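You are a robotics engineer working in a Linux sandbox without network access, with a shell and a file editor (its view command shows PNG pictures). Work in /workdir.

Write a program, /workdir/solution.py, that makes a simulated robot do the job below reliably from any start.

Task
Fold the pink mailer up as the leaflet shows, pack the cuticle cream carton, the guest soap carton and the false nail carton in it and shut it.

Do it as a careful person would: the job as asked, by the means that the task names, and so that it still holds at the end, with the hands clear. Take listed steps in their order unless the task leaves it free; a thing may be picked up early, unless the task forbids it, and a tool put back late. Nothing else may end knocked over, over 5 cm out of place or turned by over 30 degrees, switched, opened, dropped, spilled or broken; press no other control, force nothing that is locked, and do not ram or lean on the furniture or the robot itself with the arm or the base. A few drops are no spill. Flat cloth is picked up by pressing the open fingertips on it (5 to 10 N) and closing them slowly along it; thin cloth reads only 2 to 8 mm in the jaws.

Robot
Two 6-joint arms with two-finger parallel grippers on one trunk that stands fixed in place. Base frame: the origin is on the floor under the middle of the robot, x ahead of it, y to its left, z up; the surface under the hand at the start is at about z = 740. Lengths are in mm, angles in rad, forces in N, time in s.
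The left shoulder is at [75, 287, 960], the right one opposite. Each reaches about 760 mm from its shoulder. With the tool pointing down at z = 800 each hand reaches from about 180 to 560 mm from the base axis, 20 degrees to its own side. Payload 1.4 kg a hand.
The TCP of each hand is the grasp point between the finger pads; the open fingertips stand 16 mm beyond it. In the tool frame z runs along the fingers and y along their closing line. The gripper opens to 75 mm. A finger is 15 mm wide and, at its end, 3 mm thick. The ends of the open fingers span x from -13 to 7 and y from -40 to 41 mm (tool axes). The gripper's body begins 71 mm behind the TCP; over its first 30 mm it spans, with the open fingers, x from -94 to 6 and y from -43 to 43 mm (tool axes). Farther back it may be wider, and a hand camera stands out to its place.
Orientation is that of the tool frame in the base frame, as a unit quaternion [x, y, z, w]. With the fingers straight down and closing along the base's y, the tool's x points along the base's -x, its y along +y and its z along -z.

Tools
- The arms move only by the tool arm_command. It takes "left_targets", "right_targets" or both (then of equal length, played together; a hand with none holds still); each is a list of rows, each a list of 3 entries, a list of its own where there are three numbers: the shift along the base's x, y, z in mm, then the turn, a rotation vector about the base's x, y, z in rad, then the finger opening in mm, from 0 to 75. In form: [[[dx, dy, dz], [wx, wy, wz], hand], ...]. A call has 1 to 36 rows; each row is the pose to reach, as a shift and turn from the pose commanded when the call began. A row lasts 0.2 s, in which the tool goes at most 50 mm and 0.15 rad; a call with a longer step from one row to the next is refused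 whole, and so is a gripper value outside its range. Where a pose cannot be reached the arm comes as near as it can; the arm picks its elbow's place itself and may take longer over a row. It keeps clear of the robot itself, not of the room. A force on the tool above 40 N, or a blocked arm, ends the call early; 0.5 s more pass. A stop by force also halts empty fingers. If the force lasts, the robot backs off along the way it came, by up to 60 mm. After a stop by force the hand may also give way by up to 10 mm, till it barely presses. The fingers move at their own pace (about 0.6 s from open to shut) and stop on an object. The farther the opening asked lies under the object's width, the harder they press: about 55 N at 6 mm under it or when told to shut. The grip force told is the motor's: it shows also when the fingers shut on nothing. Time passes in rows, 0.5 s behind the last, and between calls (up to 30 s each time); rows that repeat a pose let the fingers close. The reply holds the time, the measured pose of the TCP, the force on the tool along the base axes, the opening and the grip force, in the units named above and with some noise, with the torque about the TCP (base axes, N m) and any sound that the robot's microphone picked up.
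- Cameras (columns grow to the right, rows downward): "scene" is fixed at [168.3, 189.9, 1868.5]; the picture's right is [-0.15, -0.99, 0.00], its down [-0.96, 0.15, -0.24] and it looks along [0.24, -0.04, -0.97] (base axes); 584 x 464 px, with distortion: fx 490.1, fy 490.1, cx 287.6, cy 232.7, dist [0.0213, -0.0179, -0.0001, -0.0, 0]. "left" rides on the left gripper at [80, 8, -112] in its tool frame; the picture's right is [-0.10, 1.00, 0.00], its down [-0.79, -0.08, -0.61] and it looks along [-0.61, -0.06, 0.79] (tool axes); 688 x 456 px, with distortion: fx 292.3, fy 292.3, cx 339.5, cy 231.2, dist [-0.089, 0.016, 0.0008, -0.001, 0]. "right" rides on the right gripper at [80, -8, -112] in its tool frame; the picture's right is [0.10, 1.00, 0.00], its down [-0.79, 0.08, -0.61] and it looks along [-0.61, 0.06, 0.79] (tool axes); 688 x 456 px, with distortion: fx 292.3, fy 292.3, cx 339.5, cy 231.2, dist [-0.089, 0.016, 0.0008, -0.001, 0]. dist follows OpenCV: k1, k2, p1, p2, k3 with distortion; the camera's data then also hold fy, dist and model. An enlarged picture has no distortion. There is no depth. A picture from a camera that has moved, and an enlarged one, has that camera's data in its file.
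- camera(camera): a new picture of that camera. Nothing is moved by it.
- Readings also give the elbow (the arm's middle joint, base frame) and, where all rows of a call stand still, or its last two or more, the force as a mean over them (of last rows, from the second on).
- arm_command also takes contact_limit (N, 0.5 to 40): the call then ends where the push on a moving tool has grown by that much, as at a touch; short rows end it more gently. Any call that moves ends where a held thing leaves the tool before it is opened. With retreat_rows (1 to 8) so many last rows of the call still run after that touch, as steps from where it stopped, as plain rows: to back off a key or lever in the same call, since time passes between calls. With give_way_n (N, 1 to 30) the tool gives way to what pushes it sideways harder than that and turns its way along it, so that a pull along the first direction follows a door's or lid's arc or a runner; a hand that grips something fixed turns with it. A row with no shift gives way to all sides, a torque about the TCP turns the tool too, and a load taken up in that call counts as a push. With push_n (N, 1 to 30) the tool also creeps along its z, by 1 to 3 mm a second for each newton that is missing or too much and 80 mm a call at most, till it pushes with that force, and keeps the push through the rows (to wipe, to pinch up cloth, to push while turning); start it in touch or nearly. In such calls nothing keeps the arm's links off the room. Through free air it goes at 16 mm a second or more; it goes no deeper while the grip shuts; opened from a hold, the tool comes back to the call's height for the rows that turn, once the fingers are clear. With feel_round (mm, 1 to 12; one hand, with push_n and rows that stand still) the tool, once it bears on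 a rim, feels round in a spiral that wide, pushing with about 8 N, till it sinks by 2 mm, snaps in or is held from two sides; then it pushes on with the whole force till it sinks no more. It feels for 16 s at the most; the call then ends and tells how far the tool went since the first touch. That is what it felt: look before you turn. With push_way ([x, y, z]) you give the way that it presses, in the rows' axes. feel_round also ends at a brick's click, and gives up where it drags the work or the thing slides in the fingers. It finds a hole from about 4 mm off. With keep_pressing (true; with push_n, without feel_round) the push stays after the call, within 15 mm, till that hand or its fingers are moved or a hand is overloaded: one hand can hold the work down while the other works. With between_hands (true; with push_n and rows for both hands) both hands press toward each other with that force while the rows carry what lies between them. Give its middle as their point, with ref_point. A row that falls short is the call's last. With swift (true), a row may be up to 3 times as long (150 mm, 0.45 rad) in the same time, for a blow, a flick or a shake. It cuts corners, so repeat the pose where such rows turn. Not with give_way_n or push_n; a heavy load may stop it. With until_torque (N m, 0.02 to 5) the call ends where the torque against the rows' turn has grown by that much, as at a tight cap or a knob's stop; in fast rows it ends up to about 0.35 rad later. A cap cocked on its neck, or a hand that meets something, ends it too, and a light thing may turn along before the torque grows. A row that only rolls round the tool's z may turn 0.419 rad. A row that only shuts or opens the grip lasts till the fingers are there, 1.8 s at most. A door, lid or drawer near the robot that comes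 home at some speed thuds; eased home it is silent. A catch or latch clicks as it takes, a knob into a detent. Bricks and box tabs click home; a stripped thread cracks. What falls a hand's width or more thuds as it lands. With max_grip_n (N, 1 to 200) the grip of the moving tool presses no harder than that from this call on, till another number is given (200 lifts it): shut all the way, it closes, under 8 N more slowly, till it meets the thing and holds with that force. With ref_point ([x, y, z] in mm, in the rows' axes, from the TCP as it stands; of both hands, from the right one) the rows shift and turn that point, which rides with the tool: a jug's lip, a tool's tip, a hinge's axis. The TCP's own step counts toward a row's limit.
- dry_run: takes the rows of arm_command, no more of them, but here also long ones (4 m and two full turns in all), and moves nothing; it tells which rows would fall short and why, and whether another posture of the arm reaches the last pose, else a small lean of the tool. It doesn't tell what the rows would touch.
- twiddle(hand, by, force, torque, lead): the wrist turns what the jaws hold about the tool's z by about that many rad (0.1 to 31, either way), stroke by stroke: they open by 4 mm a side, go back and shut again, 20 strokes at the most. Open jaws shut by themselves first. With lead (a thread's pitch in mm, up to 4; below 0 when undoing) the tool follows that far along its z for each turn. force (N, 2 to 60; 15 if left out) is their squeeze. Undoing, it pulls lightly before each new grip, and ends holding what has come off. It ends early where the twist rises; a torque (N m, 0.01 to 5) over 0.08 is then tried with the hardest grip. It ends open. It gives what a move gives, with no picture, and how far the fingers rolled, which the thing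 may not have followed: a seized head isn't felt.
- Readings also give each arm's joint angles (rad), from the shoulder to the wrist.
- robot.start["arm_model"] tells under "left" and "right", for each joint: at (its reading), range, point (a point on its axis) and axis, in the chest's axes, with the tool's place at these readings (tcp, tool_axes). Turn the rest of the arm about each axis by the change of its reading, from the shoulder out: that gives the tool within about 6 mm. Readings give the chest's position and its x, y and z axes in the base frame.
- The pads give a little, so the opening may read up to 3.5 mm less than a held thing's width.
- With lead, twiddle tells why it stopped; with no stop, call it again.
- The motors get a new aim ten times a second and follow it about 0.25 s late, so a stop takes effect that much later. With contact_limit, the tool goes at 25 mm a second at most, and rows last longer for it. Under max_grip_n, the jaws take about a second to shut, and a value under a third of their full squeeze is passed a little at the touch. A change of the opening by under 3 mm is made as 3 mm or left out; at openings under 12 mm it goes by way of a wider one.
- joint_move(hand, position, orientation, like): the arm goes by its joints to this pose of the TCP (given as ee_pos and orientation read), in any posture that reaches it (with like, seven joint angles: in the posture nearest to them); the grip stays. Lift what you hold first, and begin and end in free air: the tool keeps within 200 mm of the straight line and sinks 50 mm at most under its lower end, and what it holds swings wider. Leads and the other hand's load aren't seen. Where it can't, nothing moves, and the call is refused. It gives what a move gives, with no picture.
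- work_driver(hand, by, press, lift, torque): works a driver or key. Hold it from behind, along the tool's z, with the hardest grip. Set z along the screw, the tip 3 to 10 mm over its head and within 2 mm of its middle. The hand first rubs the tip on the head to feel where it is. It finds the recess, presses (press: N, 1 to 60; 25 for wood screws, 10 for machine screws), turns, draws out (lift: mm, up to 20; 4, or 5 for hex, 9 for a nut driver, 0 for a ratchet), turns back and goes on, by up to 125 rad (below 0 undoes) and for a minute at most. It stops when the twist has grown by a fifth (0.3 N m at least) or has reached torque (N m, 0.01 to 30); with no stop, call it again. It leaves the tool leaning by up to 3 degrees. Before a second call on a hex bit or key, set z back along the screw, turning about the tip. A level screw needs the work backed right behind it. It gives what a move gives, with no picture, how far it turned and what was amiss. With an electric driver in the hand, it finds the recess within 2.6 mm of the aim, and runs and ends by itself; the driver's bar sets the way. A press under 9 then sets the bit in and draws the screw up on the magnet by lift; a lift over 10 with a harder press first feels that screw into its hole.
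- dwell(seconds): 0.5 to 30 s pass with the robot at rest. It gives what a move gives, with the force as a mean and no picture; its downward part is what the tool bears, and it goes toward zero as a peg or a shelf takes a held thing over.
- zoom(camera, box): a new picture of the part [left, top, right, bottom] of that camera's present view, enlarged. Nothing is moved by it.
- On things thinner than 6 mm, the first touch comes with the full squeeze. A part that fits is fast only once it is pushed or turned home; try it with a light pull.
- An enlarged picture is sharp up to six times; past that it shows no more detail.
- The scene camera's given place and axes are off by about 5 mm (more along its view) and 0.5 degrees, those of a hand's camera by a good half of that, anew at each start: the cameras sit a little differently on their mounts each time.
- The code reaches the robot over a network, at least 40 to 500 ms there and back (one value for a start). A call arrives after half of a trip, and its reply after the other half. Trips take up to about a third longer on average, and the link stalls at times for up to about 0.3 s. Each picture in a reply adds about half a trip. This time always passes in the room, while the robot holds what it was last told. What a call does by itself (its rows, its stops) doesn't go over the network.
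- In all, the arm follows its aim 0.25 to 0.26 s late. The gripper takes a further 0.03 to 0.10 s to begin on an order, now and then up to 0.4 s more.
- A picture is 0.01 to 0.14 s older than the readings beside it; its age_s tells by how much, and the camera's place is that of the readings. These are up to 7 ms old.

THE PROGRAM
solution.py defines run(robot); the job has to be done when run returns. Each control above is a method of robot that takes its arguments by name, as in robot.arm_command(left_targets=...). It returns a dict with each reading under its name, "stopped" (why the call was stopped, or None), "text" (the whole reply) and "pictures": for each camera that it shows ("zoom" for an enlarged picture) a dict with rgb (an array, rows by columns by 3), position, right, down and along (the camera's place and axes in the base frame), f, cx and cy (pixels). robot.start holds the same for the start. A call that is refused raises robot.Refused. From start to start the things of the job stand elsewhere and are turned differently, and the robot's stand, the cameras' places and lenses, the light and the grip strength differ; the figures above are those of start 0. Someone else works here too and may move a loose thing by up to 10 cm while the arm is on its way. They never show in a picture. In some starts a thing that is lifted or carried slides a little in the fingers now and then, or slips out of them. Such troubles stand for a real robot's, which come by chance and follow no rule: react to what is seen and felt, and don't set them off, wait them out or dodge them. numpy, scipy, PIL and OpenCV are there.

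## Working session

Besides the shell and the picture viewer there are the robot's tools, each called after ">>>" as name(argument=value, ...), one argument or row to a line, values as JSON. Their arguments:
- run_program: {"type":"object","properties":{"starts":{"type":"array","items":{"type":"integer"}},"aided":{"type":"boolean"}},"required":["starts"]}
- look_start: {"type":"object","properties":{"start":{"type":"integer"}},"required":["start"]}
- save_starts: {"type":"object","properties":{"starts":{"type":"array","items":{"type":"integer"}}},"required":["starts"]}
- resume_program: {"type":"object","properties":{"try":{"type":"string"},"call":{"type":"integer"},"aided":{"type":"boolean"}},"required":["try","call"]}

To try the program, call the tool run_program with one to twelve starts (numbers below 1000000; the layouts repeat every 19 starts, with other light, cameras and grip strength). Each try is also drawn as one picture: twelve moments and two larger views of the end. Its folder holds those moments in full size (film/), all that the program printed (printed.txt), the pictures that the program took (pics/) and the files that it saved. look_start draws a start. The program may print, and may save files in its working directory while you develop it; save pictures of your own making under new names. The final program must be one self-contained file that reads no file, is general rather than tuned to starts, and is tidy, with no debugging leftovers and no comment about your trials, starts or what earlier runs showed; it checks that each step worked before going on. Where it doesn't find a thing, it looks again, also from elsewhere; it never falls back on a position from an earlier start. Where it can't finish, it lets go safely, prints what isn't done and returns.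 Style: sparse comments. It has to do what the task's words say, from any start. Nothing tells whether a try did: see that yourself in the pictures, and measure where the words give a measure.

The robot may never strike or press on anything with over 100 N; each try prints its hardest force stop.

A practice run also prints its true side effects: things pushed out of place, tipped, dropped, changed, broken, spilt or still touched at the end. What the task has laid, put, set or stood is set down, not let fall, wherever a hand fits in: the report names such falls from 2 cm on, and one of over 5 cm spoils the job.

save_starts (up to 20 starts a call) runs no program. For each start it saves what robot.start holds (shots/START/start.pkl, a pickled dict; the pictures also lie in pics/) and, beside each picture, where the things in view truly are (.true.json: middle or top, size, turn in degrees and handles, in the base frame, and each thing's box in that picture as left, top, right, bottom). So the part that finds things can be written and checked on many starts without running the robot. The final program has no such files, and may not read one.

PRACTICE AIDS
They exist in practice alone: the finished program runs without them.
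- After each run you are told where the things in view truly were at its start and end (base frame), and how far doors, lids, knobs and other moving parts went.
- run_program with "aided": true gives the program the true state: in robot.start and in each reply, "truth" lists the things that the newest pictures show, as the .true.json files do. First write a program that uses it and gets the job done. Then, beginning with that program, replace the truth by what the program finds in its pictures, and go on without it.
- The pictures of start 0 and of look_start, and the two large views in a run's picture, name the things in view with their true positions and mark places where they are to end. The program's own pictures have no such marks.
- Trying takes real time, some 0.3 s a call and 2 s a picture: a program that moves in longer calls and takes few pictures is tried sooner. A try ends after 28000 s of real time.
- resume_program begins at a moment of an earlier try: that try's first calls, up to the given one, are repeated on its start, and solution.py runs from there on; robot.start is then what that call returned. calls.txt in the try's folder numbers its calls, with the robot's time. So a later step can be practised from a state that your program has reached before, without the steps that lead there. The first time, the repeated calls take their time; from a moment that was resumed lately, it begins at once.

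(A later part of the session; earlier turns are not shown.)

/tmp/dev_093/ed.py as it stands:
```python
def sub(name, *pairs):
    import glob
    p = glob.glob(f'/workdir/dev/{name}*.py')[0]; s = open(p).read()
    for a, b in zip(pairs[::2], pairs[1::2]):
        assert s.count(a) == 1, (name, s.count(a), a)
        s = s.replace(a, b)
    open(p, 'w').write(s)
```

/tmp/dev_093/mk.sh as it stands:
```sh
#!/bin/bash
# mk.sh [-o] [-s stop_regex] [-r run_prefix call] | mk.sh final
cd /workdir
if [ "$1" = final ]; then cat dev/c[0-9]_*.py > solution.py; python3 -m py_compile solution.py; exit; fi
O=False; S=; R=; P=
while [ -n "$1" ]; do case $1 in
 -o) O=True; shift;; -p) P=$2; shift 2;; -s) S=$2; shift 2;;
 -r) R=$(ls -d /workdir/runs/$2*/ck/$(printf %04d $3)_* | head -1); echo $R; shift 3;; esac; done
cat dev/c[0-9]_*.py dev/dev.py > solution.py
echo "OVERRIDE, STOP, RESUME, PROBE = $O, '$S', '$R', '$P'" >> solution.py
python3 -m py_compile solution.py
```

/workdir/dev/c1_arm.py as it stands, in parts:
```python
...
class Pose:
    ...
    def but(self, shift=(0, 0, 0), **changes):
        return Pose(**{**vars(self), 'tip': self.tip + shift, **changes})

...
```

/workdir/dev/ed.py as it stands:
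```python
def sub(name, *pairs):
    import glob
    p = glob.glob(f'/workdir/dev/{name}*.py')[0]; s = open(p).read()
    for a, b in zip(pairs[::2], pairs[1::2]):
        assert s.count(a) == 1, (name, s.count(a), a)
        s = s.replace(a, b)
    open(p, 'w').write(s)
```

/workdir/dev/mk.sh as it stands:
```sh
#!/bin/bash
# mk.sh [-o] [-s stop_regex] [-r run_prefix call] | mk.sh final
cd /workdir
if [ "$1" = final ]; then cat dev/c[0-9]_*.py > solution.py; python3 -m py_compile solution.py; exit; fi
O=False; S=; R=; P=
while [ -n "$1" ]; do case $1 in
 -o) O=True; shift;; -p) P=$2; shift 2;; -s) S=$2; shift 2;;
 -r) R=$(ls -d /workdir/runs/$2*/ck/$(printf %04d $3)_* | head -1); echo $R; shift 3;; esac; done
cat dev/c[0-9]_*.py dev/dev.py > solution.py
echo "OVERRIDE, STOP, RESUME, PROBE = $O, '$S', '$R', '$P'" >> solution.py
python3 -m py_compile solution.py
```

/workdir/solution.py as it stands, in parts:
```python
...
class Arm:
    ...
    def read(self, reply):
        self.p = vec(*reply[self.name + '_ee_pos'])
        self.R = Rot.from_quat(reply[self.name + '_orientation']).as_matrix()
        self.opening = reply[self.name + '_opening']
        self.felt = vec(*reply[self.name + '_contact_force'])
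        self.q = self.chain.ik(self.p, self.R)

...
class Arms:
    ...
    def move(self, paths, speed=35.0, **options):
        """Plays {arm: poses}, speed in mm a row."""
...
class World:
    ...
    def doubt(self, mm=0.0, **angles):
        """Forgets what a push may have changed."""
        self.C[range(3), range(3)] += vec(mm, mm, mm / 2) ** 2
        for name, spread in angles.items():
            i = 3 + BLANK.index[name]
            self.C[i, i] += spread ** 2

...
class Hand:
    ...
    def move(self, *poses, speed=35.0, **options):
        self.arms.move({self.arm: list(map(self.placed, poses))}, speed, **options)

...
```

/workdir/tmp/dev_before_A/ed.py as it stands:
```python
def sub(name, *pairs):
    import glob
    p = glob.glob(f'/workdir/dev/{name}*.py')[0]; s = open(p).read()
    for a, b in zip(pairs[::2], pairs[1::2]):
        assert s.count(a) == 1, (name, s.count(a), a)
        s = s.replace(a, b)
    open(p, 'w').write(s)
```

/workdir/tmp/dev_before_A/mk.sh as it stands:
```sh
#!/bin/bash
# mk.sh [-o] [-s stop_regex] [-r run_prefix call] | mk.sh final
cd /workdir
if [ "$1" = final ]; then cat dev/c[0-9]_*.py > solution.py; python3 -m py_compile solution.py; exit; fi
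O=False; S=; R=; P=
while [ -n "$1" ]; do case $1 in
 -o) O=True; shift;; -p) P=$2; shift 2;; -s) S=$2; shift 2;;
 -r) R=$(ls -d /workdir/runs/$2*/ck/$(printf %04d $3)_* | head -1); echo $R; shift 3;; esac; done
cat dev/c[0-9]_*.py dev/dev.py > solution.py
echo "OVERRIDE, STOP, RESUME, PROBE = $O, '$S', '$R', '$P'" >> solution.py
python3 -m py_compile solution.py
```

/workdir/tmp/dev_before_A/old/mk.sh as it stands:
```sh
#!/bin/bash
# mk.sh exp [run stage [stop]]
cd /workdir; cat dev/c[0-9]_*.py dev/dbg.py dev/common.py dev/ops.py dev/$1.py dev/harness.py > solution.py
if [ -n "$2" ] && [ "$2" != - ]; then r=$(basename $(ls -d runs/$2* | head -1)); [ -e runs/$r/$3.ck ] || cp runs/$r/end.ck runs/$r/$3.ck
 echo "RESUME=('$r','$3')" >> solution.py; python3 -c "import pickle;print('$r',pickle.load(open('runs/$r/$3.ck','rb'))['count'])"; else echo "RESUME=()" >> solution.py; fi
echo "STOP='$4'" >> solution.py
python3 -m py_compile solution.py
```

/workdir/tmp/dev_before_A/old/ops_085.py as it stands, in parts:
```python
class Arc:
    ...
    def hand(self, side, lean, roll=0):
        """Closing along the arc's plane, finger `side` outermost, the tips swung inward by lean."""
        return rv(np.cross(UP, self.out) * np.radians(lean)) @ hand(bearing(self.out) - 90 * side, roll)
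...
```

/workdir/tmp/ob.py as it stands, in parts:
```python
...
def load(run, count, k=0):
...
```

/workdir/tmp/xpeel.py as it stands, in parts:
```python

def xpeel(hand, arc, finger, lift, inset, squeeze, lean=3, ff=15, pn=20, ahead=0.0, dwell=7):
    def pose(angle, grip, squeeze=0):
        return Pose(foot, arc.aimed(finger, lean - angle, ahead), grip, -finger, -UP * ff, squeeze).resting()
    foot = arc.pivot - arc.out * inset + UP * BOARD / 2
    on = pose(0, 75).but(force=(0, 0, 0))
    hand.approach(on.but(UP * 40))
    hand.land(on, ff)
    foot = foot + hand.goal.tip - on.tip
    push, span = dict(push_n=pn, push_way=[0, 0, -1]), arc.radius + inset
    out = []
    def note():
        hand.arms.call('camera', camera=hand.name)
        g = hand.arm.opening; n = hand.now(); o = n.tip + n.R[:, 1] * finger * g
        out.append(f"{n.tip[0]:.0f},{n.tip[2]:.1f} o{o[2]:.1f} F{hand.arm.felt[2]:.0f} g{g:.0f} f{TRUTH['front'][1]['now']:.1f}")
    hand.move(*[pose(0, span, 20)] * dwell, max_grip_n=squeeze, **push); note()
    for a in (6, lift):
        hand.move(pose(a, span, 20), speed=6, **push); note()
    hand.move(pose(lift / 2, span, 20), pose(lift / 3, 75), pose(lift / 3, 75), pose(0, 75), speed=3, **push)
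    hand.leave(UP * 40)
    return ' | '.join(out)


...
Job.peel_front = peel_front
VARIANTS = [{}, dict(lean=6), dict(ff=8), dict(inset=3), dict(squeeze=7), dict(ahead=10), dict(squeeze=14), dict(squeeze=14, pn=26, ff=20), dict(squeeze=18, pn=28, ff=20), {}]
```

>>> resume_program(
  try="096_start8",
  call=116,
  aided=true,
)

```text
start 8: the program ran to its end; ended at 360 s after 200 calls; force stops 0; side effects: none; picture: runs/098_start8/film.png
truly, at the start (base frame, mm): pink mailer middle [336.0, 212.0, 741.0], turned -100.0 degrees; cuticle cream carton middle [249.0, -123.0, 753.0], turned -97.0 degrees; pink mailer top [340.0, 211.0, 743.0], turned -100.0 degrees; guest soap carton middle [309.0, -131.0, 752.0], turned -97.0 degrees; false nail carton middle [370.0, -139.0, 752.0], turned -97.0 degrees; gift tray middle [309.0, -131.0, 746.0], turned -97.0 degrees; pink mailer right inner wall middle [304.0, 26.0, 741.0], turned to -0.0 degrees (shut 90.0, open 0.0); pink mailer front wall middle [254.0, 226.0, 741.0], turned to 0.0 degrees (shut 90.0, open 0.0); pink mailer right wall top middle [309.0, 59.0, 741.0], turned to -0.0 degrees (shut 90.0, open 0.0); pink mailer right front ear middle [237.0, 120.0, 741.0], turned to -0.0 degrees (shut 90.0, open 0.0); pink mailer right outer wall middle [315.0, 94.0, 741.0], turned to -0.0 degrees (shut 90.0, open 0.0); pink mailer left front ear middle [274.0, 332.0, 741.0], turned to -0.0 degrees (shut 90.0, open 0.0); pink mailer back wall middle [418.0, 198.0, 741.0], turned to -0.0 degrees (shut 90.0, open 0.0); pink mailer right back ear middle [398.0, 92.0, 741.0], turned to 0.0 degrees (shut 90.0, open 0.0); pink mailer left outer wall middle [356.0, 330.0, 741.0], turned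 to -0.0 degrees (shut 90.0, open 0.0); pink mailer left wall top middle [362.0, 365.0, 741.0], turned to -0.0 degrees (shut 90.0, open 0.0)
truly, at the end (base frame, mm): pink mailer middle [327.0, 269.0, 742.0], turned -105.0 degrees; cuticle cream carton middle [249.0, -123.0, 753.0], turned -97.0 degrees; pink mailer top [330.0, 268.0, 743.0], turned -105.0 degrees; guest soap carton middle [309.0, -131.0, 752.0], turned -97.0 degrees; false nail carton middle [370.0, -139.0, 752.0], turned -97.0 degrees; pink mailer front wall middle [247.0, 291.0, 742.0], turned to 0.0 degrees (shut 90.0, open 0.0); pink mailer left front ear middle [276.0, 394.0, 742.0], turned to 0.1 degrees (shut 90.0, open 0.0); pink mailer left outer wall middle [358.0, 385.0, 742.0], turned to 0.0 degrees (shut 90.0, open 0.0); pink mailer left wall top middle [367.0, 418.0, 742.0], turned to -0.0 degrees (shut 90.0, open 0.0); pink mailer right front ear middle [220.0, 187.0, 742.0], turned to 0.1 degrees (shut 90.0, open 0.0); pink mailer left inner wall middle [376.0, 451.0, 742.0], turned to -0.0 degrees (shut 90.0, open 0.0); pink mailer back wall middle [407.0, 247.0, 742.0], turned to 0.0 degrees (shut 90.0, open 0.0); pink mailer left back ear middle [434.0, 351.0, 742.0], turned to 0.0 degrees (shut 90.0, open 0.0); pink mailer right outer wall middle [295.0, 153.0, 742.0], turned to 0.0 degrees (shut 90.0, open 0.0); folded purple t-shirt middle [356.0, -462.0, 769.0], turned -89.0 degrees; folded purple t-shirt middle [362.0, -458.0, 749.0], turned -91.0 degrees
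truly, parts that move: pink mailer right inner wall turns from 90 (shut) to 0 (open) degrees: -0 at the start, -0 to -0 on the way, -0 at the end; pink mailer front wall turns from 90 (shut) to 0 (open) degrees: 0 at the start, 0 to 14.3 on the way, 0 at the end; pink mailer right wall top turns from 90 (shut) to 0 (open) degrees: -0 at the start, -0 to -0 on the way, -0 at the end; pink mailer right front ear turns from 90 (shut) to 0 (open) degrees: -0 at the start, -0 to 0.1 on the way, 0.1 at the end; pink mailer right outer wall turns from 90 (shut) to 0 (open) degrees: -0 at the start, -0 to 0.1 on the way, 0 at the end; pink mailer left front ear turns from 90 (shut) to 0 (open) degrees: -0 at the start, -0 to 0.2 on the way, 0.1 at the end; pink mailer back wall turns from 90 (shut) to 0 (open) degrees: -0 at the start, -0.1 to -0 on the way, 0 at the end; pink mailer right back ear turns from 90 (shut) to 0 (open) degrees: 0 at the start, 0 to 0 on the way, 0 at the end
```

```bash
cd /workdir; grep -E "VAR|obs" runs/098_start8/log.txt | cut -c1-230
```

```text
[119]   obs l+s 0.79  0.0s [349. 265. -16.] d(2,7,0.5)
[137] VAR {} -48,0.8 o-0.8 F17 g68 f0.5 | -47,0.5 o5.2 F21 g68 f6.7 | -46,0.6 o12.6 F18 g67 f13.5
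[140]   obs l+s 0.74  0.0s [349. 265. -15.] d(3,6,0.5)
[155] VAR {'lean': 6} -54,1.2 o-1.5 F17 g56 f0.0 | -54,0.8 o3.3 F20 g56 f5.4 | -53,0.9 o8.9 F18 g56 f11.2
[158]   obs l+s 0.76  0.0s [348. 265. -16.] d(3,6,0.5)
[175] VAR {'ff': 8} -51,0.9 o0.4 F10 g57 f0.0 | -48,0.0 o3.9 F15 g49 f0.0 | -48,-1.2 o7.5 F18 g49 f0.0
[178]   obs l+s 0.74  0.0s [348. 265. -16.] d(3,7,0.4)
[197] VAR {'inset': 3} -55,1.0 o-0.1 F15 g60 f0.0 | -51,0.1 o3.4 F17 g46 f0.0 | -50,-0.7 o7.0 F17 g46 f0.0
[200]   obs l+s 0.76  0.0s [348. 265. -16.] d(6,5,0.4)
[216] VAR {'squeeze': 7} -52,0.9 o0.2 F13 g68 f0.9 | -51,0.7 o6.5 F20 g68 f7.1 | -50,0.7 o13.5 F20 g68 f13.7
[219]   obs l+s 0.75  0.0s [347. 265. -16.] d(7,3,0.4)
[236] VAR {'ahead': 10} -55,2.1 o1.8 F13 g65 f0.8 | -54,1.9 o7.9 F16 g65 f7.0 | -49,0.8 o9.4 F10 g48 f0.0
[239]   obs l+s 0.16 REJECTED 0.0s [347. 265. -16.] d(10,2,0.4)
[239]   obs l+s 0.76  0.4s [339. 269. -15.] d(2,6,0.8)
[256] VAR {'squeeze': 14} -52,0.8 o0.2 F16 g60 f0.0 | -48,0.1 o3.8 F16 g48 f0.0 | -47,-0.6 o7.5 F14 g48 f0.0
[259]   obs l+s 0.73  0.0s [338. 270. -15.] d(4,6,-0.1)
[276] VAR {'squeeze': 14, 'pn': 26, 'ff': 20} -55,1.1 o1.3 F14 g49 f0.0 | -54,-0.1 o4.3 F20 g48 f0.0 | -53,-0.7 o8.7 F18 g48 f0.0
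[279]   obs l+s 0.74  0.0s [336. 271. -15.] d(6,4,-0.0)
[296] VAR {'squeeze': 18, 'pn': 28, 'ff': 20} -52,1.1 o0.2 F19 g70 f0.7 | -52,0.1 o6.6 F25 g69 f7.6 | -52,0.4 o13.9 F24 g69 f14.3
[299]   obs l+s 0.74  0.0s [335. 271. -15.] d(6,3,0.0)
[316] VAR {} -52,1.2 o0.2 F16 g68 f0.9 | -51,1.1 o6.8 F18 g68 f7.4 | -49,0.1 o10.0 F15 g54 f0.0
```

```bash
cd /workdir; cat > tmp/pv.py <<'E'
import pickle,cv2,numpy as np,sys,glob
d=glob.glob('/workdir/runs/'+sys.argv[1]+'*')[0]
box=[int(v) for v in sys.argv[2].split(',')]
ims=[]
for n in sys.argv[3:]:
    p=pickle.load(open(f'{d}/im/{n}.pkl','rb')); im=cv2.imdecode(p['rgb'],1)[...,::-1][box[1]:box[3],box[0]:box[2]]
    im=cv2.resize(im,None,fx=2,fy=2,interpolation=cv2.INTER_CUBIC).copy(); cv2.putText(im,n,(5,20),0,0.7,(0,255,255),2); ims.append(im)
while len(ims)%2: ims.append(ims[0]*0)
cv2.imwrite('/workdir/tmp/a.png',np.vstack([np.hstack(ims[i:i+2]) for i in range(0,len(ims),2)]))
E
ls runs/098_start8/im | sort -n | tr '\n' ' '; grep -E "^\[(12[0-9]|13[0-7]|16[0-9]|17[0-5])\]" runs/098_start8/trace.txt | cut -c1-150
```

```text
118.pkl 119.pkl 131.pkl 133.pkl 135.pkl 139.pkl 140.pkl 149.pkl 151.pkl 153.pkl 157.pkl 158.pkl 169.pkl 171.pkl 173.pkl 177.pkl 178.pkl 191.pkl 193.pkl 195.pkl 199.pkl 200.pkl 210.pkl 212.pkl 214.pkl 218.pkl 219.pkl 230.pkl 232.pkl 234.pkl 238.pkl 239.pkl 250.pkl 252.pkl 254.pkl 258.pkl 259.pkl 270.pkl 272.pkl 274.pkl 278.pkl 279.pkl 290.pkl 292.pkl 294.pkl 298.pkl 299.pkl 310.pkl 312.pkl 314.pkl [120] approach<xpeel l tip [-44.5  39.9  42. ] err [ 1.  -0.1 -0.8] want [0. 0. 0.] F [ 1.1  1.9 -2.1] g 74.6 
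[121] settle<approach l tip [-44.8  39.8  42. ] err [ 0.7 -0.2 -0.8] want [0. 0. 0.] F [ 1.   1.5 -2.4] g 74.6 
[122] settle<approach l tip [-46.   38.8  42.8] err [-0.5 -1.2  0. ] want [0. 0. 0.] F [ 0.9  1.2 -2.1] g 74.6 
[123] settle<approach l tip [-46.4  39.4  42.8] err [-0.9 -0.6 -0. ] want [0. 0. 0.] F [-0.1  1.2 -1.6] g 74.6 
[124] land<xpeel l tip [-49.5  38.2  11.5] err [-4.  -1.8  0.7] want [0. 0. 0.] F [ 0.3 -1.1  2.2] g 74.6 
[125] settle<land l tip [-45.   40.   10.6] err [ 0.5 -0.  -0.2] want [0. 0. 0.] F [-1.7 -1.7  2.4] g 74.6 
[126] land<xpeel l tip [-44.   41.1   3. ] err [1.5 1.1 0.2] want [0. 0. 0.] F [-0.3 -1.2  1.1] g 74.6 
[127] land<xpeel l tip [-44.1  41.    2.1] err [1.4 1.  0.8] want [0. 0. 0.] F [-0.3  0.6  6.3] g 74.5 
[128] land<xpeel l tip [-44.3  40.6   1.6] err [1.2 0.6 1.8] want [0. 0. 0.] F [-0.2  1.2 17. ] g 74.4 
[129] land<xpeel l tip [-45.9  42.6   0.4] err [-3.5  1.  -2.4] want [  0.   0. -15.] F [ 0.9 -0.4 13.3] g 74.8 
[130] xpeel<peel_front l tip [-47.7  42.4   0.8] err [-5.2  0.8 -2. ] want [  0.   0. -15.] F [-1.3  1.3 16.7] g 67.7 
[132] xpeel<peel_front l tip [-46.7  42.5   0.5] err [-4.2  0.8 -2.5] want [  0.   0. -15.] F [-3.1  2.3 20.8] g 67.5 
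[134] xpeel<peel_front l tip [-46.3  42.3   0.6] err [-3.8  0.6 -2.7] want [  0.   0. -15.] F [-1.4  1.7 17.6] g 67.2 
[136] xpeel<peel_front l tip [-47.5  42.4   0.4] err [-5.1  0.8 -2.4] want [  0.   0. -15.] F [-1.5  2.3 19.7] g 75.0 
[137] leave<xpeel l tip [-41.5  48.3  39.7] err [ 6.   5.8 -0.7] want [0. 0. 0.] F [-0.5 -0.  -1.8] g 75.0 
[160] settle<approach l tip [-48.6  38.2  42. ] err [-3.1 -1.8 -0.8] want [0. 0. 0.] F [0. 0. 0.] g 74.6 
[161] settle<approach l tip [-45.4  39.6  42.5] err [ 0.1 -0.4 -0.3] want [0. 0. 0.] F [ 1.7  1.7 -1.9] g 74.6 
[162] land<xpeel l tip [-45.9  39.2  11.8] err [-0.4 -0.8  1. ] want [0. 0. 0.] F [ 0.7 -0.3  1.2] g 74.6 
[163] settle<land l tip [-44.5  39.4  10.9] err [ 1.  -0.6  0.1] want [0. 0. 0.] F [-1.5 -0.4  0.9] g 74.6 
[164] settle<land l tip [-44.8  40.5  11.1] err [0.7 0.5 0.3] want [0. 0. 0.] F [-0.4 -0.6  0.7] g 74.6 
[165] land<xpeel l tip [-44.7  40.2   3.1] err [0.8 0.2 0.3] want [0. 0. 0.] F [ 0.5 -0.7  2.1] g 74.6 
[166] land<xpeel l tip [-44.6  40.3   2.4] err [0.9 0.3 1.1] want [0. 0. 0.] F [-1.9  0.7 11.4] g 74.6 
[167] land<xpeel l tip [-48.6  44.6   1.2] err [-5.2  3.6 -2. ] want [ 0.  0. -8.] F [ 0.  -0.8  1.9] g 74.8 
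[168] xpeel<peel_front l tip [-51.3  43.3   0.9] err [-7.9  2.3 -2.3] want [ 0.  0. -8.] F [-2.9  1.4  9.6] g 57.3 
[170] xpeel<peel_front l tip [-48.   43.2   0. ] err [-4.6  2.2 -3.3] want [ 0.  0. -8.] F [-0.5  3.5 15.3] g 49.3 
[172] xpeel<peel_front l tip [-48.1  42.8  -1.2] err [-4.7  1.8 -4.9] want [ 0.  0. -8.] F [-1.7  2.6 17.5] g 49.1 
[174] xpeel<peel_front l tip [-56.5  42.1   0.3] err [-13.1   1.1  -2.9] want [ 0.  0. -8.] F [-6.2  4.6 25.5] g 74.4 
[175] leave<xpeel l tip [-51.8  46.7  37.9] err [ 4.7  4.6 -2.5] want [0. 0. 0.] F [ 0.2  1.4 -2. ] g 75.0 
```

```bash
cd /workdir; python3 tmp/pv.py 098 170,90,520,290 131 149 169 191 250 270
```

```text
(no output)
```

View /workdir/tmp/a.png

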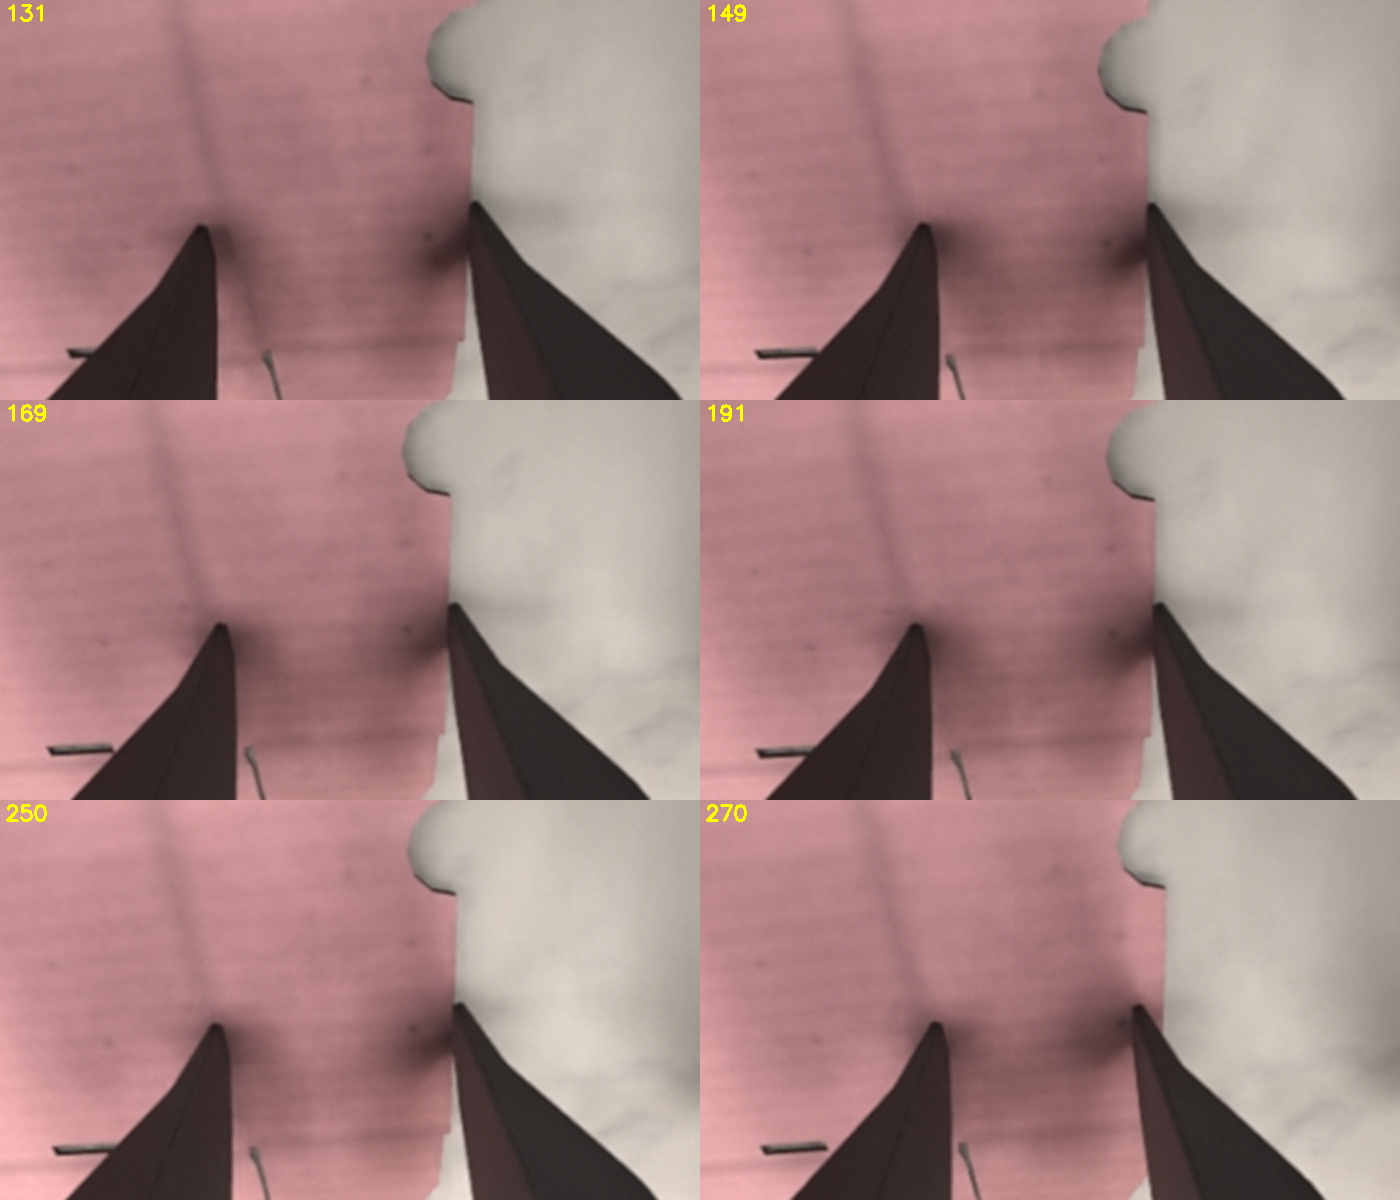

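```bash
cd /workdir; python3 - <<'E'
s=open('tmp/xpeel.py').read()
s=s.replace("dwell=7):","dwell=7, level=3, pre=3):")
s=s.replace("on = pose(0, 75).but","on = pose(level, 75).but")
s=s.replace("    hand.move(*[pose(0, span, 20)] * dwell","    if pre: hand.move(*[pose(0, 75)] * pre, **push); note()\n    hand.move(*[pose(0, span, 20)] * dwell")
s=s.replace("        try:\n            say","        self.doubt(3)\n        try:\n            say")
s=s[:s.index('VARIANTS = [')]+"VARIANTS = [{}, {}, dict(level=0), dict(level=0), dict(lean=4, level=4), dict(lean=4, level=4), dict(lean=5, level=5), dict(inset=8), dict(inset=8, lean=4, level=4), dict(squeeze=7), dict(pre=6, lean=4, level=4), dict(squeeze=14, lean=4, level=4)]\n"
open('tmp/xpeel.py','w').write(s)
E
bash dev/mk.sh -r 096_start8 116; cat tmp/xpeel.py >> solution.py
```

```text
/workdir/runs/096_start8/ck/0116_peel_front.pkl
```

>>> resume_program(
  try="096_start8",
  call=116,
  aided=true,
)

```text
start 8: the program ran to its end; ended at 424 s after 278 calls; force stops 0; side effects: none; picture: runs/099_start8/film.png
truly, at the start (base frame, mm): pink mailer middle [336.0, 212.0, 741.0], turned -100.0 degrees; cuticle cream carton middle [249.0, -123.0, 753.0], turned -97.0 degrees; pink mailer top [340.0, 211.0, 743.0], turned -100.0 degrees; guest soap carton middle [309.0, -131.0, 752.0], turned -97.0 degrees; false nail carton middle [370.0, -139.0, 752.0], turned -97.0 degrees; gift tray middle [309.0, -131.0, 746.0], turned -97.0 degrees; pink mailer right inner wall middle [304.0, 26.0, 741.0], turned to -0.0 degrees (shut 90.0, open 0.0); pink mailer front wall middle [254.0, 226.0, 741.0], turned to 0.0 degrees (shut 90.0, open 0.0); pink mailer right wall top middle [309.0, 59.0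, 741.0], turned to -0.0 degrees (shut 90.0, open 0.0); pink mailer right front ear middle [237.0, 120.0, 741.0], turned to -0.0 degrees (shut 90.0, open 0.0); pink mailer right outer wall middle [315.0, 94.0, 741.0], turned to -0.0 degrees (shut 90.0, open 0.0); pink mailer left front ear middle [274.0, 332.0, 741.0], turned to -0.0 degrees (shut 90.0, open 0.0); pink mailer back wall middle [418.0, 198.0, 741.0], turned to -0.0 degrees (shut 90.0, open 0.0); pink mailer right back ear middle [398.0, 92.0, 741.0], turned to 0.0 degrees (shut 90.0, open 0.0); pink mailer left outer wall middle [356.0, 330.0, 741.0], turned to -0.0 degrees (shut 90.0, open 0.0); pink mailer left wall top middle [362.0, 365.0, 741.0], turned to -0.0 degrees (shut 90.0, open 0.0)
truly, at the end (base frame, mm): pink mailer middle [328.0, 266.0, 742.0], turned -105.0 degrees; cuticle cream carton middle [249.0, -123.0, 753.0], turned -97.0 degrees; pink mailer top [332.0, 265.0, 743.0], turned -105.0 degrees; guest soap carton middle [309.0, -131.0, 752.0], turned -97.0 degrees; false nail carton middle [370.0, -139.0, 752.0], turned -97.0 degrees; pink mailer front wall middle [249.0, 287.0, 742.0], turned to 0.0 degrees (shut 90.0, open 0.0); pink mailer left front ear middle [278.0, 391.0, 742.0], turned to 0.1 degrees (shut 90.0, open 0.0); pink mailer left outer wall middle [360.0, 381.0, 742.0], turned to 0.0 degrees (shut 90.0, open 0.0); pink mailer left wall top middle [369.0, 415.0, 742.0], turned to -0.0 degrees (shut 90.0, open 0.0); pink mailer right front ear middle [221.0, 183.0, 742.0], turned to 0.1 degrees (shut 90.0, open 0.0); pink mailer left inner wall middle [378.0, 448.0, 742.0], turned to -0.0 degrees (shut 90.0, open 0.0); pink mailer back wall middle [409.0, 244.0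, 742.0], turned to 0.0 degrees (shut 90.0, open 0.0); pink mailer left back ear middle [435.0, 348.0, 742.0], turned to 0.0 degrees (shut 90.0, open 0.0); pink mailer right outer wall middle [297.0, 150.0, 742.0], turned to 0.0 degrees (shut 90.0, open 0.0); folded purple t-shirt middle [356.0, -462.0, 769.0], turned -89.0 degrees; folded purple t-shirt middle [362.0, -458.0, 749.0], turned -91.0 degrees
truly, parts that move: pink mailer right inner wall turns from 90 (shut) to 0 (open) degrees: -0 at the start, -0 to -0 on the way, -0 at the end; pink mailer front wall turns from 90 (shut) to 0 (open) degrees: 0 at the start, 0 to 13.7 on the way, 0 at the end; pink mailer right wall top turns from 90 (shut) to 0 (open) degrees: -0 at the start, -0 to -0 on the way, 0 at the end; pink mailer right front ear turns from 90 (shut) to 0 (open) degrees: -0 at the start, -0 to 0.1 on the way, 0.1 at the end; pink mailer right outer wall turns from 90 (shut) to 0 (open) degrees: -0 at the start, -0 to 0.1 on the way, 0 at the end; pink mailer left front ear turns from 90 (shut) to 0 (open) degrees: -0 at the start, -0 to 0.1 on the way, 0.1 at the end; pink mailer back wall turns from 90 (shut) to 0 (open) degrees: -0 at the start, -0 to -0 on the way, 0 at the end; pink mailer right back ear turns from 90 (shut) to 0 (open) degrees: 0 at the start, 0 to 0 on the way, 0 at the end
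```

```bash
cd /workdir; grep -E "VAR" runs/099_start8/log.txt | cut -c1-230; grep "land<xpeel" runs/099_start8/trace.txt | grep -- "-15" | cut -c1-130
```

```text
[138] VAR {} -48,-0.1 o-2.5 F21 g74 f0.0 | -49,0.7 o-1.2 F19 g67 f0.3 | -48,0.3 o4.8 F20 g67 f6.6 | -48,0.5 o12.0 F19 g67 f13.2
[163] VAR {} -49,0.1 o-2.0 F18 g75 f0.0 | -50,0.5 o-1.3 F19 g66 f0.3 | -48,0.6 o5.2 F22 g65 f6.5 | -48,0.6 o11.7 F20 g65 f12.9
[188] VAR {'level': 0} -49,-1.1 o-2.6 F26 g75 f0.0 | -49,0.0 o-1.5 F21 g64 f0.6 | -48,0.4 o5.1 F21 g64 f6.7 | -48,0.4 o11.5 F18 g64 f12.8
[212] VAR {'level': 0} -51,-0.4 o-2.6 F22 g75 f0.0 | -49,0.5 o-1.7 F19 g65 f0.1 | -48,0.5 o4.9 F21 g65 f6.4 | -48,0.5 o11.5 F19 g65 f12.6
[236] VAR {'lean': 4, 'level': 4} -50,-0.1 o-2.8 F25 g74 f0.0 | -52,0.5 o-1.5 F19 g62 f0.4 | -51,0.3 o4.2 F16 g61 f6.1 | -51,-0.1 o10.1 F19 g61 f12.0
[259] VAR {'lean': 4, 'level': 4} -49,0.3 o-2.6 F21 g74 f0.0 | -50,0.8 o-1.5 F20 g63 f0.3 | -49,0.5 o4.2 F19 g63 f6.1 | -48,-0.4 o7.6 F16 g50 f0.0
[280] VAR {'lean': 5, 'level': 5} -52,0.6 o-3.2 F29 g74 f0.0 | -53,1.1 o-1.6 F19 g58 f0.0 | -52,0.8 o3.8 F17 g58 f5.7 | -52,0.3 o9.2 F18 g58 f11.3
[301] VAR {'inset': 8} -47,0.3 o-1.9 F16 g75 f0.0 | -47,0.2 o-1.5 F22 g68 f0.6 | -47,0.6 o5.7 F17 g68 f7.3 | -46,0.4 o12.2 F21 g68 f13.7
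[326] VAR {'inset': 8, 'lean': 4, 'level': 4} -50,0.1 o-2.5 F19 g74 f0.0 | -51,0.7 o-1.6 F18 g64 f0.0 | -49,0.5 o4.3 F22 g64 f6.2 | -49,0.4 o11.0 F19 g64 f12.6
[350] VAR {'squeeze': 7} -48,-0.1 o-2.4 F21 g75 f0.0 | -48,0.4 o-1.8 F20 g68 f0.0 | -47,0.5 o5.0 F22 g68 f6.5 | -47,0.8 o11.8 F19 g67 f12.7
[373] VAR {'pre': 6, 'lean': 4, 'level': 4} -49,0.6 o-2.4 F22 g74 f0.0 | -50,0.8 o-1.8 F20 g63 f0.1 | -49,0.6 o4.2 F21 g63 f6.2 | -48,-0.0 o8.3 F15 g52 f0.0
[394] VAR {'squeeze': 14, 'lean': 4, 'level': 4} -50,0.3 o-2.6 F24 g74 f0.0 | -50,1.1 o-1.6 F20 g63 f0.1 | -50,0.6 o4.1 F20 g63 f6.0 | -49,0.5 o10.7 F17 g63 f12.4
[128] land<xpeel l tip [-46.7  41.6   1. ] err [-2.8  0.7 -0.7] want [  0.   0. -15.] F [1.4 0.6 5.8] g 74.8 
[153] land<xpeel l tip [-48.4  40.4   0.7] err [-3.5  0.8 -1.4] want [  0.   0. -15.] F [-0.4  1.4  8.8] g 75.0 
[178] land<xpeel l tip [-49.1  42.2   0.9] err [-5.   1.7 -1.8] want [  0.   0. -15.] F [ 0.8 -0.4  5.1] g 75.0 
[202] land<xpeel l tip [-50.2  40.3   1.2] err [-5.4  1.  -1.9] want [  0.   0. -15.] F [2.3 0.9 4.3] g 75.0 
[226] land<xpeel l tip [-48.   41.9   1. ] err [-3.7  1.8 -0.7] want [  0.   0. -15.] F [2.7 0.7 6.7] g 75.0 
[249] land<xpeel l tip [-46.9  41.5   0.9] err [-3.4  0.8 -1.1] want [  0.   0. -15.] F [1.4 1.3 8.3] g 75.0 
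[270] land<xpeel l tip [-48.8  42.6   1.1] err [-3.9  2.  -1. ] want [  0.   0. -15.] F [3.5 0.  4.6] g 75.0 
[291] land<xpeel l tip [-46.5  41.2   0.8] err [-3.5  1.  -0.9] want [  0.   0. -15.] F [ 0.  -1.6 11.5] g 75.0 
[316] land<xpeel l tip [-47.   40.1   1.1] err [-2.5  0.7 -0.7] want [  0.   0. -15.] F [ 1.   2.3 11.2] g 75.0 
[340] land<xpeel l tip [-46.7  42.    1.2] err [-2.8  1.1 -0.6] want [  0.   0. -15.] F [ 2.2 -0.5  6.9] g 75.0 
[363] land<xpeel l tip [-47.9  39.7  -0. ] err [-3.7 -0.6 -1.8] want [  0.   0. -15.] F [-3.1  2.5 25.7] g 74.8 
[384] land<xpeel l tip [-47.4  41.7   0.9] err [-3.4  1.2 -1.1] want [  0.   0. -15.] F [-0.6 -0.8  7.9] g 75.0 
```

```bash
cd /workdir/dev; PYTHONPATH=. python3 - <<'E'
from ed import sub
sub('c7', "    on = pose(0, 75).but(force=(0, 0, 0))\n", "    on = pose(3, 75).but(force=(0, 0, 0))\n",
"""    for lift in lifts:
""", """    for lift in lifts:
        hand.move(*[pose(0, 75)] * 3, **push)
""")
sub('c8', "1, (20, 36), 6, 10)", "1, (20, 36), 8, 10)")
E
cd ..
bash dev/mk.sh
```

```text
(no output)
```

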